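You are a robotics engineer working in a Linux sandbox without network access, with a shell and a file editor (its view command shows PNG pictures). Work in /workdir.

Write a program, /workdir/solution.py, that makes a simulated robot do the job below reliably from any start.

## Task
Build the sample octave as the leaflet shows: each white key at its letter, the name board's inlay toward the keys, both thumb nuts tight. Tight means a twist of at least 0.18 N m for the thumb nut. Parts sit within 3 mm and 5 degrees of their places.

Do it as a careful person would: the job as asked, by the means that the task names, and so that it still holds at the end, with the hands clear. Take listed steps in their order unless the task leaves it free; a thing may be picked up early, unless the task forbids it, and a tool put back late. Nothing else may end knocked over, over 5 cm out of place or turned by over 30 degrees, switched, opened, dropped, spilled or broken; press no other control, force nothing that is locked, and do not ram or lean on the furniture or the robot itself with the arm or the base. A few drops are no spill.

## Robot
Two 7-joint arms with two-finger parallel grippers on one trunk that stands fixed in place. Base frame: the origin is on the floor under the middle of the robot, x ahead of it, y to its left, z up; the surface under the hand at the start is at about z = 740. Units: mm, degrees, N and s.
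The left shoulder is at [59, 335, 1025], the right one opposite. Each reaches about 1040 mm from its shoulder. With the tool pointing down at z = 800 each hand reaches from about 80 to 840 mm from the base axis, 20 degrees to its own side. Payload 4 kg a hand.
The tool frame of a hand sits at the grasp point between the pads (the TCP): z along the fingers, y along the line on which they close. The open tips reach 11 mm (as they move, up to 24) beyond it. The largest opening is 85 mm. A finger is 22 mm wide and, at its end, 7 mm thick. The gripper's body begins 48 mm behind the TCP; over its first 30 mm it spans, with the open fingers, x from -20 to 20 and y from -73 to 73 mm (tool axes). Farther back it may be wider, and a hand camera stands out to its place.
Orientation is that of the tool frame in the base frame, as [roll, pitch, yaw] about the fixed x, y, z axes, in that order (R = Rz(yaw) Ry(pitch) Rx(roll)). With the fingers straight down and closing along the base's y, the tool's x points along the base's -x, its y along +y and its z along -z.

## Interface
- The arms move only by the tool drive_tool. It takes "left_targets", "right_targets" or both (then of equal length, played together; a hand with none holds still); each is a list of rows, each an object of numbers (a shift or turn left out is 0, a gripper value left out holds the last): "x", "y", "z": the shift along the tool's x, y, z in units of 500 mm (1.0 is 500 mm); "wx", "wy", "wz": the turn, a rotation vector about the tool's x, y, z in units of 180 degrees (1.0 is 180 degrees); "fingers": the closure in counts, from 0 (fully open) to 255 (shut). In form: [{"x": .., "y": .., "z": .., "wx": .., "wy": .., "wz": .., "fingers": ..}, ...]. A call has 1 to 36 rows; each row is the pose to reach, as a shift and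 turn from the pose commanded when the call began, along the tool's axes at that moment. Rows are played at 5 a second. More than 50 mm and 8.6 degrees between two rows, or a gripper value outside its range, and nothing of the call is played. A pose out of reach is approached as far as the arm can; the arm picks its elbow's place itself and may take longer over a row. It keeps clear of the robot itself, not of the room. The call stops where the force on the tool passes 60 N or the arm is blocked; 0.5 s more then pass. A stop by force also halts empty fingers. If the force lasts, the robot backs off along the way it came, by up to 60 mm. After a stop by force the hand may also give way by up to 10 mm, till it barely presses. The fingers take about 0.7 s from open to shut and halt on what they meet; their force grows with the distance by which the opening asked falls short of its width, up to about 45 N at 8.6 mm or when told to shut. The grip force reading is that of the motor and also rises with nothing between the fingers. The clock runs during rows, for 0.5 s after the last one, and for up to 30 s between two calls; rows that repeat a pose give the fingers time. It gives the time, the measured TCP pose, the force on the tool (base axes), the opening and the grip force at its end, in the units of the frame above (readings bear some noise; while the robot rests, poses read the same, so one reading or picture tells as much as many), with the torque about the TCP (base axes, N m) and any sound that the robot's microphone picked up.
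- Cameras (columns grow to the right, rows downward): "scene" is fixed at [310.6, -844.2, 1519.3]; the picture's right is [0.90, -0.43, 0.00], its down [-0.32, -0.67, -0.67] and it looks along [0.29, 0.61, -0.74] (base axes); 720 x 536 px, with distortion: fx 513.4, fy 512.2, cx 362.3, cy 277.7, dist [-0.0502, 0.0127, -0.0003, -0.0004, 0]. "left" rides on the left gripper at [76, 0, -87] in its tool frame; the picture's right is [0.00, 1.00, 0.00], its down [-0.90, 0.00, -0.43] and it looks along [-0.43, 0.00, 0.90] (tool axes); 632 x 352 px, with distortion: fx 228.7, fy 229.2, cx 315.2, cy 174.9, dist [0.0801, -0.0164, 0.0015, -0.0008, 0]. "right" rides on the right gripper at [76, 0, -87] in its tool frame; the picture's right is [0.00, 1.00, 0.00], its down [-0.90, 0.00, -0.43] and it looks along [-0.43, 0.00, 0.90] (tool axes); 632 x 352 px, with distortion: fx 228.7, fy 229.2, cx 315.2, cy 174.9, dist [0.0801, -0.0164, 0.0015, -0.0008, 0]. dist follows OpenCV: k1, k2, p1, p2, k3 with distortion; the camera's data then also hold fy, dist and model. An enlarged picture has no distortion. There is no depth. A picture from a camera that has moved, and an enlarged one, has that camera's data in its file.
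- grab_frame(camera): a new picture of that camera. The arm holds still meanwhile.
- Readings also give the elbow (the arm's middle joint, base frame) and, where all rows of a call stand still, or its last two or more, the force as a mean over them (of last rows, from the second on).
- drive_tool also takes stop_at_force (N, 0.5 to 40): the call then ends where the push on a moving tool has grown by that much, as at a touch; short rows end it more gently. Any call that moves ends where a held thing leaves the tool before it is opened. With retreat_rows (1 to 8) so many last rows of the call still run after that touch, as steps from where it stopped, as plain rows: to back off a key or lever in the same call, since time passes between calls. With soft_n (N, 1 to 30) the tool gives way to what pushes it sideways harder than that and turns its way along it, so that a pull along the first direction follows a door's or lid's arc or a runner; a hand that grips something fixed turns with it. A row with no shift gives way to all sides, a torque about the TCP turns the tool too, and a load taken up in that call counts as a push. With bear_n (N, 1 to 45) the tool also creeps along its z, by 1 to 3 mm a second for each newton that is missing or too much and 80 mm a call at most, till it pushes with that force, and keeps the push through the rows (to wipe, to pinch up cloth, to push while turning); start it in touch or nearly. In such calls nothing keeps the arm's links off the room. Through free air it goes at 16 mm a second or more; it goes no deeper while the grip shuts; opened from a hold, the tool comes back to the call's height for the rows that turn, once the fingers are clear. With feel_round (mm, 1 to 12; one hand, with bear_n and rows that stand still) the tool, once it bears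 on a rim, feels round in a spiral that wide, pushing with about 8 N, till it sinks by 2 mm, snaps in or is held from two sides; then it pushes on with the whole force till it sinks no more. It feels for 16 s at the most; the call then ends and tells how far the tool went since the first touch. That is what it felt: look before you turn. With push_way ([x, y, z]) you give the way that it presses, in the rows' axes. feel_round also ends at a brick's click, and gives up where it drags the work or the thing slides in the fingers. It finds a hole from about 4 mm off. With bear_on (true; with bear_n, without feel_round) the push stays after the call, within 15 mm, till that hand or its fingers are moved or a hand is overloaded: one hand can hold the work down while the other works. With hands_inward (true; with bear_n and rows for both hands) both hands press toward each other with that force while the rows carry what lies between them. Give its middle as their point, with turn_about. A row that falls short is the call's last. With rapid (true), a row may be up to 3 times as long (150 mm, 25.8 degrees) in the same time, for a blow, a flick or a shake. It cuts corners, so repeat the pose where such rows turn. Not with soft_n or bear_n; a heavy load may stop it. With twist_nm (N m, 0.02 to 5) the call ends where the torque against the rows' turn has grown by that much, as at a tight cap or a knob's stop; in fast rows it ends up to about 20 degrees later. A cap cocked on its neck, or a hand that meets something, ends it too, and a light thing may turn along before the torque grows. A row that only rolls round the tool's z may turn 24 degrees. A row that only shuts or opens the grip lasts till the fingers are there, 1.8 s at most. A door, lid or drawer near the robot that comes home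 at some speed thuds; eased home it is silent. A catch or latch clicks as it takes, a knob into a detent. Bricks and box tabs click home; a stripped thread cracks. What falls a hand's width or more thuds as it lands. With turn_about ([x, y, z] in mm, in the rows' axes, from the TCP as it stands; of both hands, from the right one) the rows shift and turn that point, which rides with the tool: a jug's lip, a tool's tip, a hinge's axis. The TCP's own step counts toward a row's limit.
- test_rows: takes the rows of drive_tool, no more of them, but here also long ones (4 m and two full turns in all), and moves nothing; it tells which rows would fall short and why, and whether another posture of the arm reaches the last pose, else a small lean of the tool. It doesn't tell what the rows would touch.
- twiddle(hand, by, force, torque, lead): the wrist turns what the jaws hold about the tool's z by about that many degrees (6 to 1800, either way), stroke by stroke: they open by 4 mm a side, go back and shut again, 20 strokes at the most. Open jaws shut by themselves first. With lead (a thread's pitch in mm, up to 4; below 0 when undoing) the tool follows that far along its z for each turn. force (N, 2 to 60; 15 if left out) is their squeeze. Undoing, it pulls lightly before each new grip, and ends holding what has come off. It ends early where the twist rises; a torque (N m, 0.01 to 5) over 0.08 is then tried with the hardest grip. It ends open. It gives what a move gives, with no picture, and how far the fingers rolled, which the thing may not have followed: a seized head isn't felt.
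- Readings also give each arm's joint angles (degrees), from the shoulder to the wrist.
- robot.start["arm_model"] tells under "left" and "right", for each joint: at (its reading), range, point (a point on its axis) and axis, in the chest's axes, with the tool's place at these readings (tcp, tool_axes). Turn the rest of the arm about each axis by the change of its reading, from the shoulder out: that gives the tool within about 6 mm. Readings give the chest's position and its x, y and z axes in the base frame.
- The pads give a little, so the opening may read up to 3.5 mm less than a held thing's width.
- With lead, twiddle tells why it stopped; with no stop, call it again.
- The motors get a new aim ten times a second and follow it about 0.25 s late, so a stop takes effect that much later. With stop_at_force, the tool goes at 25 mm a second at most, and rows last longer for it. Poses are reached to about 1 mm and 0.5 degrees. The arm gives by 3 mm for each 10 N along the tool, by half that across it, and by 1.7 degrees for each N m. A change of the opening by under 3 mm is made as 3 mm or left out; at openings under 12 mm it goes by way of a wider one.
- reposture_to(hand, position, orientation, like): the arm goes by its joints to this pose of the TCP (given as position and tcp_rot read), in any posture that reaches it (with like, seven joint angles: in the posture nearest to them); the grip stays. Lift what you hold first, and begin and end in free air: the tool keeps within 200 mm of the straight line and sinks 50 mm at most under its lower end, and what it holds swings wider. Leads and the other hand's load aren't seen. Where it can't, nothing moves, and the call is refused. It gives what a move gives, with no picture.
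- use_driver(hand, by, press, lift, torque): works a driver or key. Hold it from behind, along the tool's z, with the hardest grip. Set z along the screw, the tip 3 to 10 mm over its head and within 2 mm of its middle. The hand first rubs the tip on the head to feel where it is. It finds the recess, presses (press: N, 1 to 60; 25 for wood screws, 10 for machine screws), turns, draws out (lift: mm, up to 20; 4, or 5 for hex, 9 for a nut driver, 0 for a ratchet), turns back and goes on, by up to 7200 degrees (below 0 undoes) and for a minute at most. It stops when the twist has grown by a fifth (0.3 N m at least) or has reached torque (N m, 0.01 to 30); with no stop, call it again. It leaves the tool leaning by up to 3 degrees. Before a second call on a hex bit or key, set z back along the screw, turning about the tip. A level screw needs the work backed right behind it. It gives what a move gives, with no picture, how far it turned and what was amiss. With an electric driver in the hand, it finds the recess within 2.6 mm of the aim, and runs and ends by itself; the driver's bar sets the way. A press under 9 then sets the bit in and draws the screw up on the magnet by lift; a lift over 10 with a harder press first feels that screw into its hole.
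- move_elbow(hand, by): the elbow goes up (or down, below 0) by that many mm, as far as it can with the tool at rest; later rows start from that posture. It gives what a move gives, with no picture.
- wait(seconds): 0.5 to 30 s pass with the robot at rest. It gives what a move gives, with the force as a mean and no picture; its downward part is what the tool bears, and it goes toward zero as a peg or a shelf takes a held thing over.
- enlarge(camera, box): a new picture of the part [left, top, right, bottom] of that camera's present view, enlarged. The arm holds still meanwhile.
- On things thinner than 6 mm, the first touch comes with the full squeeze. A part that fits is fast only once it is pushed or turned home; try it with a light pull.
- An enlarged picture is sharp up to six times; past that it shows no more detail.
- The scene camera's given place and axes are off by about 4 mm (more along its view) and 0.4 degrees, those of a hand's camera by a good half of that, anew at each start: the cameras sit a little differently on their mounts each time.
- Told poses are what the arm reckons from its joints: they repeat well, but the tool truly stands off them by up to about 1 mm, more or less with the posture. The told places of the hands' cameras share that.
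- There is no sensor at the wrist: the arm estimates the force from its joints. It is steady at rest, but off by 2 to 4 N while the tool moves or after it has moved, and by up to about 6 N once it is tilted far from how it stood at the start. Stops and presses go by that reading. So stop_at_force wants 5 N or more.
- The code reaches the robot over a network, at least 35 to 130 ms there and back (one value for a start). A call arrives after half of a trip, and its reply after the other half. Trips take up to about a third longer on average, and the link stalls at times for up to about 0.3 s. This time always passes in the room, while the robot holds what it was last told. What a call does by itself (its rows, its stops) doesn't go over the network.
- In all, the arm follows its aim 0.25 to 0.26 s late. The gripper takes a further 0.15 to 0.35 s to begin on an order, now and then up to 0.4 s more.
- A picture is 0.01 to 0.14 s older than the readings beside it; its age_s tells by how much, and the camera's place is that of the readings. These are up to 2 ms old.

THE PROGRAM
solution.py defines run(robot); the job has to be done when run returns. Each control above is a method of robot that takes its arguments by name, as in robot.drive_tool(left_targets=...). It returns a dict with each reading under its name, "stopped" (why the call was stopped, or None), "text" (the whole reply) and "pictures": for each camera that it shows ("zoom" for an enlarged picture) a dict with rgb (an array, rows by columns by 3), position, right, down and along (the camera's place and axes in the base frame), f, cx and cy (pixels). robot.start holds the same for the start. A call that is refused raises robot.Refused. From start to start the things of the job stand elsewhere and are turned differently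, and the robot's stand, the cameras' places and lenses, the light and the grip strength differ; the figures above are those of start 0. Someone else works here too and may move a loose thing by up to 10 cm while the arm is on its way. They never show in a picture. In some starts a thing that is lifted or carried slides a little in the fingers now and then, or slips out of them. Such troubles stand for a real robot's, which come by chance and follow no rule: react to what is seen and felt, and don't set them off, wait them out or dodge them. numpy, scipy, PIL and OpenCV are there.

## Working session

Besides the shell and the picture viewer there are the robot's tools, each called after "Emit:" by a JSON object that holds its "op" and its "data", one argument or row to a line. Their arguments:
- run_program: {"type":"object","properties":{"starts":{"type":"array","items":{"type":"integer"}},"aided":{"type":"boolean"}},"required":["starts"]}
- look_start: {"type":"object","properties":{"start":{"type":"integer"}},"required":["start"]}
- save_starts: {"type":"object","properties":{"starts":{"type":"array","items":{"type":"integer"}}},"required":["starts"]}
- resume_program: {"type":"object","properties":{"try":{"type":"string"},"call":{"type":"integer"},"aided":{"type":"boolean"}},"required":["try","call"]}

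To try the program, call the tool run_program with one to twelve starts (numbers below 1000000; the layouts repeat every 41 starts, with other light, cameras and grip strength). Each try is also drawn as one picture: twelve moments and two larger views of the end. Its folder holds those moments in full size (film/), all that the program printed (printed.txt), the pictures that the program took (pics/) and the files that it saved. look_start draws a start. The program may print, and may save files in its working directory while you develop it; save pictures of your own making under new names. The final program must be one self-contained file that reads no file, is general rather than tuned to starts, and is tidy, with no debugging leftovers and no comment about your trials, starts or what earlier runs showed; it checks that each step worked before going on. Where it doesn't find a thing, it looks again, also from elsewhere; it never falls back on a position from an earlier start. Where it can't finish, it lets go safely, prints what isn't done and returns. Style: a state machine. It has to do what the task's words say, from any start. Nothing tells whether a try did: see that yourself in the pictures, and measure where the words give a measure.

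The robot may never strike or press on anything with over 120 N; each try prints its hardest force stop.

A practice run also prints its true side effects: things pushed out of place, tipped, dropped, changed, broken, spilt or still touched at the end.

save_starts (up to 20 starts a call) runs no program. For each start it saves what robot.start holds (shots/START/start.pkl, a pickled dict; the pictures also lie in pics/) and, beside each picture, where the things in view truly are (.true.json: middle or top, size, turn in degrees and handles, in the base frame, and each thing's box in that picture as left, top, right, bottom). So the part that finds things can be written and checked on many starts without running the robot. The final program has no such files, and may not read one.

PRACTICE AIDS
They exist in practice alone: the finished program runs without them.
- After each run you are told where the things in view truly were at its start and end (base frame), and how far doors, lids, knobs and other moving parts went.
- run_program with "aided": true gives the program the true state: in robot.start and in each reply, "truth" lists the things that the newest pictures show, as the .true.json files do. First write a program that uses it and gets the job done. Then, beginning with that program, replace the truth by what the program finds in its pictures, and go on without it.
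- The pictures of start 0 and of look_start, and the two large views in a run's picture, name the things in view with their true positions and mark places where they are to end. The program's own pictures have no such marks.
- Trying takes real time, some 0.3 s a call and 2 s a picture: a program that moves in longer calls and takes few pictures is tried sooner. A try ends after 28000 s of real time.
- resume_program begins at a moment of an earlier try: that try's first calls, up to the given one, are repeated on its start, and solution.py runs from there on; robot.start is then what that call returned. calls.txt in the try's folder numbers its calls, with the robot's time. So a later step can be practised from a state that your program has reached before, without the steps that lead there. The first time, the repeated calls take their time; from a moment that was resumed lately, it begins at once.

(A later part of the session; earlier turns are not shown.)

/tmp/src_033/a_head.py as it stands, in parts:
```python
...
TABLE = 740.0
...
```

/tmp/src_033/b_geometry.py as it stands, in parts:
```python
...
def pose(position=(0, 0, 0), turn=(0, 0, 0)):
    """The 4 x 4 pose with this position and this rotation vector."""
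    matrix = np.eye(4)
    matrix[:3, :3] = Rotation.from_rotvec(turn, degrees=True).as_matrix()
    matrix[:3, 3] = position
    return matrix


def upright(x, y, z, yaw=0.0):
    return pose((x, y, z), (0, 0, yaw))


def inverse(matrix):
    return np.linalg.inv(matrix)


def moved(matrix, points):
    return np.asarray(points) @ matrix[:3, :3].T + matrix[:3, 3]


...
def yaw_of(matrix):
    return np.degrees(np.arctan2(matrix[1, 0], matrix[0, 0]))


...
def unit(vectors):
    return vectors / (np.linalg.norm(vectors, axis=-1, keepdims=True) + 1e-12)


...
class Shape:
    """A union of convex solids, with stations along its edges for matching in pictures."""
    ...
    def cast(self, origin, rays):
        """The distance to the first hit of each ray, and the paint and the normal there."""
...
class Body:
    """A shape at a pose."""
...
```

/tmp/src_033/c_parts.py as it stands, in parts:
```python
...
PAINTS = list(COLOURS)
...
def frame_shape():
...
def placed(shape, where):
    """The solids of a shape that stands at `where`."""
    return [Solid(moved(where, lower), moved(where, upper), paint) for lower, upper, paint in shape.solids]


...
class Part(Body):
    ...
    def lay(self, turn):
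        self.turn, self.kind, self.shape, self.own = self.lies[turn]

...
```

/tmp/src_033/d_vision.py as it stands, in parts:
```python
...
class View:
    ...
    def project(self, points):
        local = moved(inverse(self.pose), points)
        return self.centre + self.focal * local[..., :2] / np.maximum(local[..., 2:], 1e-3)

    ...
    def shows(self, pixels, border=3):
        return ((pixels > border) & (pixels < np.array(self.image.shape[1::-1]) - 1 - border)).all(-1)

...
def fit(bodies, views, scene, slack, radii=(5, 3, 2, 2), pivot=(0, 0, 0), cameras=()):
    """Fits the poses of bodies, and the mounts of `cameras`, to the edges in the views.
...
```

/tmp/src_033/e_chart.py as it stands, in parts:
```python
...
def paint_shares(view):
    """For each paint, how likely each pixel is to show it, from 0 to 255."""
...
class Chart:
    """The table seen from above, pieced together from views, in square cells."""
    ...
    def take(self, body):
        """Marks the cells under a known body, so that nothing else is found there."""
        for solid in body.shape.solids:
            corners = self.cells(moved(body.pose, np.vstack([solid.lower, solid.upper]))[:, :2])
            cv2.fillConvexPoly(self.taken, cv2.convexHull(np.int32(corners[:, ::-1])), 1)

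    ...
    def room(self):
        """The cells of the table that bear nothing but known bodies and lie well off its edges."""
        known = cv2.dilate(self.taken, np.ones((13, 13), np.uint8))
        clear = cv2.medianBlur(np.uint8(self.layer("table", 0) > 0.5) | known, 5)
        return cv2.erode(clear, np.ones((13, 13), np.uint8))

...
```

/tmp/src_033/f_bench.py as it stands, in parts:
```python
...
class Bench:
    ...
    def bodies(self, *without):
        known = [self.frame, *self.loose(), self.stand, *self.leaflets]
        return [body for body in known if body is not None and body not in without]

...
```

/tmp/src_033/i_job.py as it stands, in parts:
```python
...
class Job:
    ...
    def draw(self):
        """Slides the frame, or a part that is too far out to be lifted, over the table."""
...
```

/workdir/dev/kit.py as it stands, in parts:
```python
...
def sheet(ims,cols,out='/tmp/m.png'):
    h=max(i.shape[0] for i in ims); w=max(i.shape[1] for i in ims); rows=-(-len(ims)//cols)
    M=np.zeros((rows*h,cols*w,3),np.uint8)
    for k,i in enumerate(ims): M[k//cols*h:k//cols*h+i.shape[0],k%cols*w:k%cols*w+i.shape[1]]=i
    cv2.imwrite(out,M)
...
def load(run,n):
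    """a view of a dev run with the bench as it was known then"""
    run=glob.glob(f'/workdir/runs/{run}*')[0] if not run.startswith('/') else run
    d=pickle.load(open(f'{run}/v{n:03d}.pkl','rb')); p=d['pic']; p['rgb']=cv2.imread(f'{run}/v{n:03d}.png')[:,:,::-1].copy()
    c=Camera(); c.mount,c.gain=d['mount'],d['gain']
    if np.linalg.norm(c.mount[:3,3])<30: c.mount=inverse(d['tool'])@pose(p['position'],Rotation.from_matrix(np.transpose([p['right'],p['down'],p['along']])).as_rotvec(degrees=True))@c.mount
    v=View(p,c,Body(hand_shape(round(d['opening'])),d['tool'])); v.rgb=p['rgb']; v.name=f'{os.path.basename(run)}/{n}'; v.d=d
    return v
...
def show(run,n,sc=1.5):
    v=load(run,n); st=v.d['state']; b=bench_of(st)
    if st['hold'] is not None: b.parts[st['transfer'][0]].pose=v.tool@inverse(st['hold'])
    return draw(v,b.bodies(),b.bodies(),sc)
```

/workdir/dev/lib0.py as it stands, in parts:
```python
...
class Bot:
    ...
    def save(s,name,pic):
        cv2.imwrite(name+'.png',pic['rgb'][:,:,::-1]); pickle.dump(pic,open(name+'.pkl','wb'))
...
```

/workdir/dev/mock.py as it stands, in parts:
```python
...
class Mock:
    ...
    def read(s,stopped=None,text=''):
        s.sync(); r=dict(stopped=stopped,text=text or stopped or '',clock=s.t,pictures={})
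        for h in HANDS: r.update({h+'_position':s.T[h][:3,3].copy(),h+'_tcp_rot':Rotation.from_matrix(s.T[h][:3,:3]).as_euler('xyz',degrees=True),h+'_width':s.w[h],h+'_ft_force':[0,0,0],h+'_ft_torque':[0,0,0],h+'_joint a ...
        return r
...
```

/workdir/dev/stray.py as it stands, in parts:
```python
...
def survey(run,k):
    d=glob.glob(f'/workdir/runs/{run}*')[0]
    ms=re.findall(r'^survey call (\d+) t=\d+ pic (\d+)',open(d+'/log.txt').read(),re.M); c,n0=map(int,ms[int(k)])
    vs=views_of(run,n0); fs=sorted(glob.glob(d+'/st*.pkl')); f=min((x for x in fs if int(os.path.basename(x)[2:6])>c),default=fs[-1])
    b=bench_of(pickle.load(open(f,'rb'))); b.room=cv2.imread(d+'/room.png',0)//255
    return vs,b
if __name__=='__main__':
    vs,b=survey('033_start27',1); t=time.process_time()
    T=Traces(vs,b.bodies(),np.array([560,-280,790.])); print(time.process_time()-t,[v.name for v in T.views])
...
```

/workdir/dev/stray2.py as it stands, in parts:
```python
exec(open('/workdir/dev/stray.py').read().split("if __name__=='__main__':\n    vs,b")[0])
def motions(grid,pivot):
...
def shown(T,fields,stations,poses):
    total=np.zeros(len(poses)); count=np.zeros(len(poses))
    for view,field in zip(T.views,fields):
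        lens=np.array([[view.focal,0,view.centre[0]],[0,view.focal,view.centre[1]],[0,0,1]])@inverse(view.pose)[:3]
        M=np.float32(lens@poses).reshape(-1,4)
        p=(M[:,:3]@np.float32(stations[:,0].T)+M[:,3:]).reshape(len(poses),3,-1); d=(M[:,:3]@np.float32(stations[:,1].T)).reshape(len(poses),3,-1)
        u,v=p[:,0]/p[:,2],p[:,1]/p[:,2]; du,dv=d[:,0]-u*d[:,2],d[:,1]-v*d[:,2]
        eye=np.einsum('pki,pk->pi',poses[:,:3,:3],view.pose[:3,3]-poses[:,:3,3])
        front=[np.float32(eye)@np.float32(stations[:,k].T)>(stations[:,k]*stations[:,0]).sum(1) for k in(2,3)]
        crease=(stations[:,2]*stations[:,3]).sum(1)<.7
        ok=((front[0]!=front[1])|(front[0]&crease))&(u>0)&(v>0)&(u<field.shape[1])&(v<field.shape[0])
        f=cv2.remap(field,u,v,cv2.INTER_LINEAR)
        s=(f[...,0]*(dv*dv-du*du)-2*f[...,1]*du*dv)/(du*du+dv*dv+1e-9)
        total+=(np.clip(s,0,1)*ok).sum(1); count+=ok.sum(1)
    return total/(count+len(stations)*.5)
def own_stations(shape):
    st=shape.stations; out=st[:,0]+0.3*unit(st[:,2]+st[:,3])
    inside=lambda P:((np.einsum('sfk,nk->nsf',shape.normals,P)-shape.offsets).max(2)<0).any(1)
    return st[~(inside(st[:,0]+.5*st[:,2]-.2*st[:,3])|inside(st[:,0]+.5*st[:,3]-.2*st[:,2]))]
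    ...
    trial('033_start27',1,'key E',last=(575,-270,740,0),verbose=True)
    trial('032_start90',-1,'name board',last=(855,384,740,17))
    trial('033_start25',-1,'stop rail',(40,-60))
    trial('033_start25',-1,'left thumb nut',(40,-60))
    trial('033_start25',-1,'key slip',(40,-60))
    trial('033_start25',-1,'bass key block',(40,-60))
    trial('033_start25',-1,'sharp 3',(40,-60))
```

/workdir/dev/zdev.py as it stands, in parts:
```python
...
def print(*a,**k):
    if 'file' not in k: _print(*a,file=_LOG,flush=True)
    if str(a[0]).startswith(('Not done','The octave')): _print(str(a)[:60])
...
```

```bash
cd /workdir; cat > dev/traces.py <<'E'
STRAY_SCATTER, STRAY_HEIGHT, STRAY_GUESSES = 75.0, 115.0, 60000
# Each round of the search: the blur in pixels, the tries from each pose, the poses kept, the points tested.
STRAY_ROUNDS = ((7, 1, 800, 24), (7, 25, 300, 30), (4, 50, 150, 45), (3, 80, 80, 60), (2, 120, 40, 80), (1, 200, 8, 120))


@lru_cache(maxsize=None)
def probes(shape):
    """Stations along the bare edges of a shape, and points on its faces with their normals and paints."""
    random, stations, faces = np.random.default_rng(0), shape.stations, []
    for this, other in ((2, 3), (3, 2)):
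        outside = stations[:, 0] + 0.5 * stations[:, this] - 0.2 * stations[:, other]
        depth = (np.einsum("sfk,nk->nsf", shape.normals, outside) - shape.offsets).max(2)
        stations = stations[depth.min(1) > 0]
    for direction in np.vstack([np.eye(3), -np.eye(3)]):
        eye, count = shape.middle + 1e5 * direction, int(shape.size.prod() / abs(shape.size @ direction))
        rays = unit(shape.middle + random.uniform(-0.5, 0.5, (count, 3)) * shape.size - eye)
        distance, paint, normal = shape.cast(eye, rays)
        faces.append(np.c_[eye + rays * np.minimum(distance, 1e6)[:, None], normal, paint][paint > 0])
    return np.float32(random.permutation(stations)), np.float32(random.permutation(np.vstack(faces)))


class Traces:
    """What a view shows that the known bodies don't account for: edges, and pixels of another paint."""

    def __init__(self, view, scene, table):
        self.view, (rows, columns) = view, view.image.shape[:2]
        pixels = np.stack(np.meshgrid(np.arange(0.5, columns, 2), np.arange(0.5, rows, 2)), -1)
        rays = view.rays(pixels.reshape(-1, 2))
        distance, paint, colour = view.cast(scene, rays)
        cells = Chart.cells(view.pose[:2, 3] + rays[:, :2] * distance[:, None])
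        paint[(paint == PAINTS.index("table")) & (table[cells[:, 0], cells[:, 1]] == 0)] = 0
        self.depth, paint, colour = (
            cv2.resize(np.float32(values).reshape(*pixels.shape[:2], -1), (columns, rows), interpolation=how)
            for values, how in ((distance * (rays @ view.pose[:3, 2]), 0), (paint, 0), (colour, 1)))
        seen = edge_field(view.image)[0]
        known = cv2.GaussianBlur(edge_field(cv2.GaussianBlur(colour, (0, 0), 1.5))[0], (0, 0), 1.5)
        novel = np.clip(1 - 4 * (unit(seen) * known).sum(2), 0, 1) * np.linalg.norm(seen, axis=2)
        shares = paint_shares(view)
        shares["wood"] = shares["hole"] = shares["wood"] + shares["hole"]
        shares = np.dstack([shares.get(name, 0 * shares["wood"]) for name in PAINTS]) / np.float32(255)
        gains = shares - np.take_along_axis(shares, np.int32(paint)[..., None], 2)
        self.sharp = np.dstack([seen * novel[..., None], gains]) * (paint > 0)[..., None]
        self.maps = None

    def blur(self, blur):
        self.maps = cv2.GaussianBlur(self.sharp, (0, 0), blur)
        self.maps[..., :2] *= np.hypot(1, blur / 1.2)

    def look_up(self, poses, points, normals):
        """For points of a body at many poses: their pixels, how they face the camera, and whether they show."""
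        local = np.float32(inverse(self.view.pose) @ poses)
        x, y, z = (local[:, :3, :3] @ points.T + local[:, :3, 3:]).transpose(1, 0, 2)
        eye = -np.einsum("pki,pk->pi", local[:, :3, :3], local[:, :3, 3])
        facing = [(eye @ each.T - (each * points).sum(1)) / z for each in normals]
        column, row = (np.int32(self.view.focal * a / z + centre + 0.5) for a, centre in zip((x, y), self.view.centre))
        inside = (row >= 0) & (row < self.depth.shape[0]) & (column >= 0) & (column < self.depth.shape[1])
        pixel = (row * self.depth.shape[1] + column) * inside
        return pixel * self.maps.shape[2], facing, inside, z < self.depth.take(pixel) + 4, (local, x / z, y / z)

    def support(self, shape, poses, count):
        stations, faces = (some[:count] for some in probes(shape))
        pixel, (one, other), inside, bare, (local, x, y) = self.look_up(poses, stations[:, 0], (stations[:, 2], stations[:, 3]))
        crease = (stations[:, 2] * stations[:, 3]).sum(1) < 0.7
        edge = inside & ((one * other < 0) | ((one > 0) & crease))
        dx, dy, dz = (local[:, :3, :3] @ stations[:, 1].T).transpose(1, 0, 2)
        dx, dy = dx - x * dz, dy - y * dz
        along = (self.maps.take(pixel) * (dy ** 2 - dx ** 2) - 2 * self.maps.take(pixel + 1) * dx * dy) / (dx ** 2 + dy ** 2 + 1e-9)
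        edges = (np.clip(along, 0, 0.8) * edge * bare).sum(1), edge.sum(1)
        pixel, (facing,), inside, bare, _ = self.look_up(poses, faces[:, :3], (faces[:, 3:6],))
        area = np.maximum(facing, 0) * inside
        return np.array([edges, ((self.maps.take(pixel + 2 + np.int32(faces[:, 6])) * area * bare).sum(1), area.sum(1))])


def stray_scores(traces, shape, poses, count=400):
    scores = []
    for some in np.array_split(poses, 1 + len(poses) // 2000):
        sums = sum(trace.support(shape, some, count) for trace in traces)
        scores.append(sums[:, 0] / (sums[:, 1] + 0.3 * min(count,len(probes(shape)[0]))))
    return np.hstack(scores)

def motions(grid, pivot):
    matrices = np.tile(np.eye(4), (len(grid), 1, 1))
    matrices[:, :3, :3] = Rotation.from_rotvec(grid[:, 3:], degrees=True).as_matrix()
    matrices[:, :3, 3] = grid[:, :3] + pivot - matrices[:, :3, :3] @ np.asarray(pivot, float)
    return matrices

W=np.array([1,.5])
def search(traces, shape, last, verbose=False):
    random, count = np.random.default_rng(0), STRAY_GUESSES
    askew = random.uniform(-180, 180, (count, 2)) * (random.random((count, 2)) < 0.4)
    angles = np.c_[yaw_of(last) + askew[:, 0] + random.normal(0, 12, count), random.normal(0, 6, count), askew[:, 1]]
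    poses = np.tile(np.eye(4), (count, 1, 1))
    poses[:, :3, :3] = Rotation.from_euler("ZYX", angles, degrees=True).as_matrix()
    poses[:, :3, 3] = np.c_[random.normal(moved(last, shape.middle)[:2], STRAY_SCATTER, (count, 2)),
                            TABLE + random.uniform(5, STRAY_HEIGHT, count)] - poses[:, :3, :3] @ shape.middle
    pace = np.r_[shape.size[0] / 30, 1, 1, [np.degrees(2 / np.hypot(*np.delete(shape.size, axis))) for axis in range(3)]]
    for blur, tries, kept, points in STRAY_ROUNDS:
        for trace in traces:
            trace.blur(blur)
        count = len(poses) * tries
        steps = random.normal(0, 1, (count, 6)) * pace * blur * random.uniform(0.1, 1.2, (count, 1))
        changes = motions(steps, shape.middle)
        for freedom, turns in ((3, (0,) * 12 + (90, 180, -90)), (5, (0,) * 6 + (180,))):
            changes = changes @ motions(np.outer(random.choice(turns, count), np.eye(6)[freedom]), shape.middle)
        changes[::tries] = np.eye(4)
        poses = np.repeat(poses, tries, 0) @ changes
        scores = W @ stray_scores(traces, shape, poses, points)
        best = scores.reshape(-1, tries).argmax(1) + np.arange(0, count, tries)
        best = best[np.argsort(-scores[best])[:kept]]
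        poses = poses[best]
        if verbose: print('  ',blur,scores[best[[0,-1]]].round(2),D(poses[0]))
    return poses
E
cat > dev/stray3.py <<'E'
exec(open('/workdir/dev/stray.py').read().split("if __name__=='__main__':\n    vs,b")[0])
_ef=edge_field
def edge_field(image):
    class V: pass
    v=V(); v.image=image
    return _ef(v)
exec(open('/workdir/dev/traces.py').read())
def D(T): return np.r_[T[:3,3],Rotation.from_matrix(T[:3,:3]).as_euler('ZYX',degrees=True)].round(1)
def table_of(run):
    f=f'/tmp/table_{run}.npy'
    if not os.path.exists(f):
        vs,b=survey(run,0); c=Chart(vs); [c.take(x) for x in b.bodies(*b.leaflets)]; np.save(f,c.room())
    return np.load(f)
def trial(run,k,name,off=(0,0),last=None,verbose=False,ghost={}):
    vs,b=survey(run,k); part=b.parts[name]; true=part.pose
    for n,x in ghost.items(): b.parts[n].pose=upright(*x)
    built=[(p,s) for p,s in b.built if p is not part]
    b.frame.shape=Shape(frame_shape().solids+[x for p,s in built for x in placed(p.shape,s)])
    if true is not None: true=true@part.own
    last=upright(*last) if last else pose((*off,0))@true
    table=table_of(run)
    part.lay(0); t=time.process_time(); scene=b.bodies(part); spot=moved(last,part.shape.middle)*(1,1,0)+(0,0,780)
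    views=sorted([v for v in vs if v.shows(v.project(spot),-90)],key=lambda v:np.linalg.norm(v.pose[:2,3]-spot[:2]))[:10]
    T=[Traces(v,scene,table) for v in views]; poses=search(T,part.shape,last,verbose)
    print(run,k,name,'true',None if true is None else (D(true),stray_scores(T,part.shape,true[None]).T),'%.0fs'%(time.process_time()-t),len(T))
    res=[]
    for P in poses:
        body=Body(part.shape,P); q=fit([body],views,scene,(5,5,5,10,3,3),pivot=part.shape.middle); s=stray_scores(T,part.shape,np.array([P,body.pose])); res.append((W@s[:,1],q,s.T.ravel(),body))
    res.sort(key=lambda r:-r[0]); lastp=None
    for x,q,s,body in res:
        if lastp is None or np.linalg.norm(moved(lastp,part.shape.middle)-moved(body.pose,part.shape.middle))>4: print('    %.2f q%.2f'%(x,q),s,D(body.pose),flush=True)
        lastp=body.pose
    return T,scene,res[0][-1]
if __name__=='__main__':
    trial('033_start27',1,'key E',last=(575,-270,740,0),ghost={'sharp 5':(663,-332,740,1)})
    trial('033_start27',1,'key E',last=(575,-270,740,0))
    trial('032_start90',-1,'name board',last=(855,384,740,17))
    trial('033_start25',-1,'stop rail',(40,-60))
    trial('033_start25',-1,'left thumb nut',(40,-60))
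    trial('033_start25',-1,'key slip',(40,-60))
    trial('033_start25',-1,'bass key block',(40,-60))
    trial('033_start25',-1,'sharp 3',(40,-60))
E
python3 dev/stray3.py
```

```text
033_start27 1 key E true None 9s 7
    0.66 q0.87 [0.33 0.42 0.43 0.45] [ 588.4 -333.6  777.     1.6    2.    -0.4]
033_start27 1 key E true None 9s 7
    0.81 q0.94 [0.43 0.58 0.52 0.59] [ 588.4 -333.8  777.2    1.6    2.    -0.9]
032_start90 -1 name board true (array([902.2, 368.9, 743.8,  13.8,  -0. ,  90. ]), array([[0.19, 0.46]])) 9s 8
    0.68 q0.57 [0.33 0.61 0.38 0.62] [902.  368.6 750.7  11.1   4.9  71.4]
033_start25 -1 stop rail true (array([620. , -65.7, 804. ,  90.4,   0. ,  -0. ]), array([[0.34, 0.08]])) 10s 8
    0.40 q0.60 [0.35 0.08 0.36 0.09] [620.  -65.9 801.9  90.5   0.4   2.6]
033_start25 -1 left thumb nut true (array([619.4,  37.1, 819.3,   0.4,  -0. ,  -0. ]), array([[0.32, 0.07]])) 8s 6
    0.38 q0.80 [0.34 0.09 0.34 0.08] [ 618.9   37.8  819.6 -157.8   -1.5   -3.3]
033_start25 -1 key slip true (array([340.6, -67.5, 754. ,  90.4,   0. ,  -0. ]), array([[0.23, 0.25]])) 9s 8
    0.64 q0.54 [0.4  0.49 0.38 0.52] [332.2 -77.8 768.2 -90.4   1.7 156.1]
    0.56 q0.65 [0.42 0.48 0.3  0.52] [342.7 -63.1 792.3 -83.6 -13.4 155.8]
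    0.54 q0.57 [0.4  0.53 0.28 0.52] [341.  -61.6 788.4 -87.7  -4.3 156.5]
    0.54 q0.54 [0.41 0.53 0.27 0.53] [337.1 -73.  779.3 -92.8   7.3 156.3]
    0.53 q0.57 [0.41 0.46 0.28 0.51] [335.9 -77.6 776.5 -91.8   5.1 156.5]
    0.53 q0.45 [0.39 0.5  0.27 0.51] [334.7 -81.7 773.8 -92.7   7.  156.4]
    0.52 q0.47 [0.4  0.39 0.29 0.45] [347.4 -69.6 802.8 -93.5   8.6 156.3]
    0.51 q0.44 [0.41 0.44 0.26 0.49] [343.5 -68.5 793.9 -88.5  -2.5 156.5]
033_start25 -1 bass key block true (array([436.1,  35.9, 754. ,   0.4,  -0. ,  -0. ]), array([[0.3 , 0.59]])) 10s 7
    0.60 q0.62 [0.28 0.59 0.31 0.6 ] [436.6  36.  754.7   0.5   0.3  -0.2]
033_start25 -1 sharp 3 true (array([546.3, -74.6, 774. ,   0.4,  -0. ,  -0. ]), array([[0.08, 0.19]])) 12s 8
    0.29 q0.45 [0.12 0.34 0.12 0.34] [354.2 -81.6 790.  179.9  -0.7  25.5]
    0.20 q0.58 [0.08 0.23 0.07 0.25] [ 358.1  -65.4  770.3 -173.8    6.6  -53.7]
    0.20 q0.72 [0.09 0.21 0.09 0.21] [546.2 -77.4 775.5   0.4  -0.4  -4.9]
    0.19 q0.59 [0.09 0.18 0.08 0.2 ] [546.4 -86.8 781.9   0.8   0.4 -28. ]
    0.15 q0.33 [0.09 0.1  0.09 0.12] [550.4 -98.2 807.5   2.4   4.  -76.2]
```

```bash
cd /workdir; cat > /tmp/o.py <<'E'
exec(open('/workdir/dev/stray3.py').read().split("if __name__=='__main__':\n    trial")[0])
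ims=[]
for name in ('left thumb nut','key slip'):
    T,scene,body=trial('033_start25',-1,name,(40,-60))
    for t in T[:3]:
        t.blur(1); g=t.maps[...,2+PAINTS.index('brass' if 'nut' in name else 'black')]
        ims+=[draw(t.view,[body],scene,1),pic(t.maps[...,:2]),np.uint8(np.dstack([np.clip(-g,0,1),np.clip(g,0,1),np.clip(g,0,1)])*255)]
sheet(ims,3)
E
python3 /tmp/o.py >/dev/null
```

```text
(no output)
```

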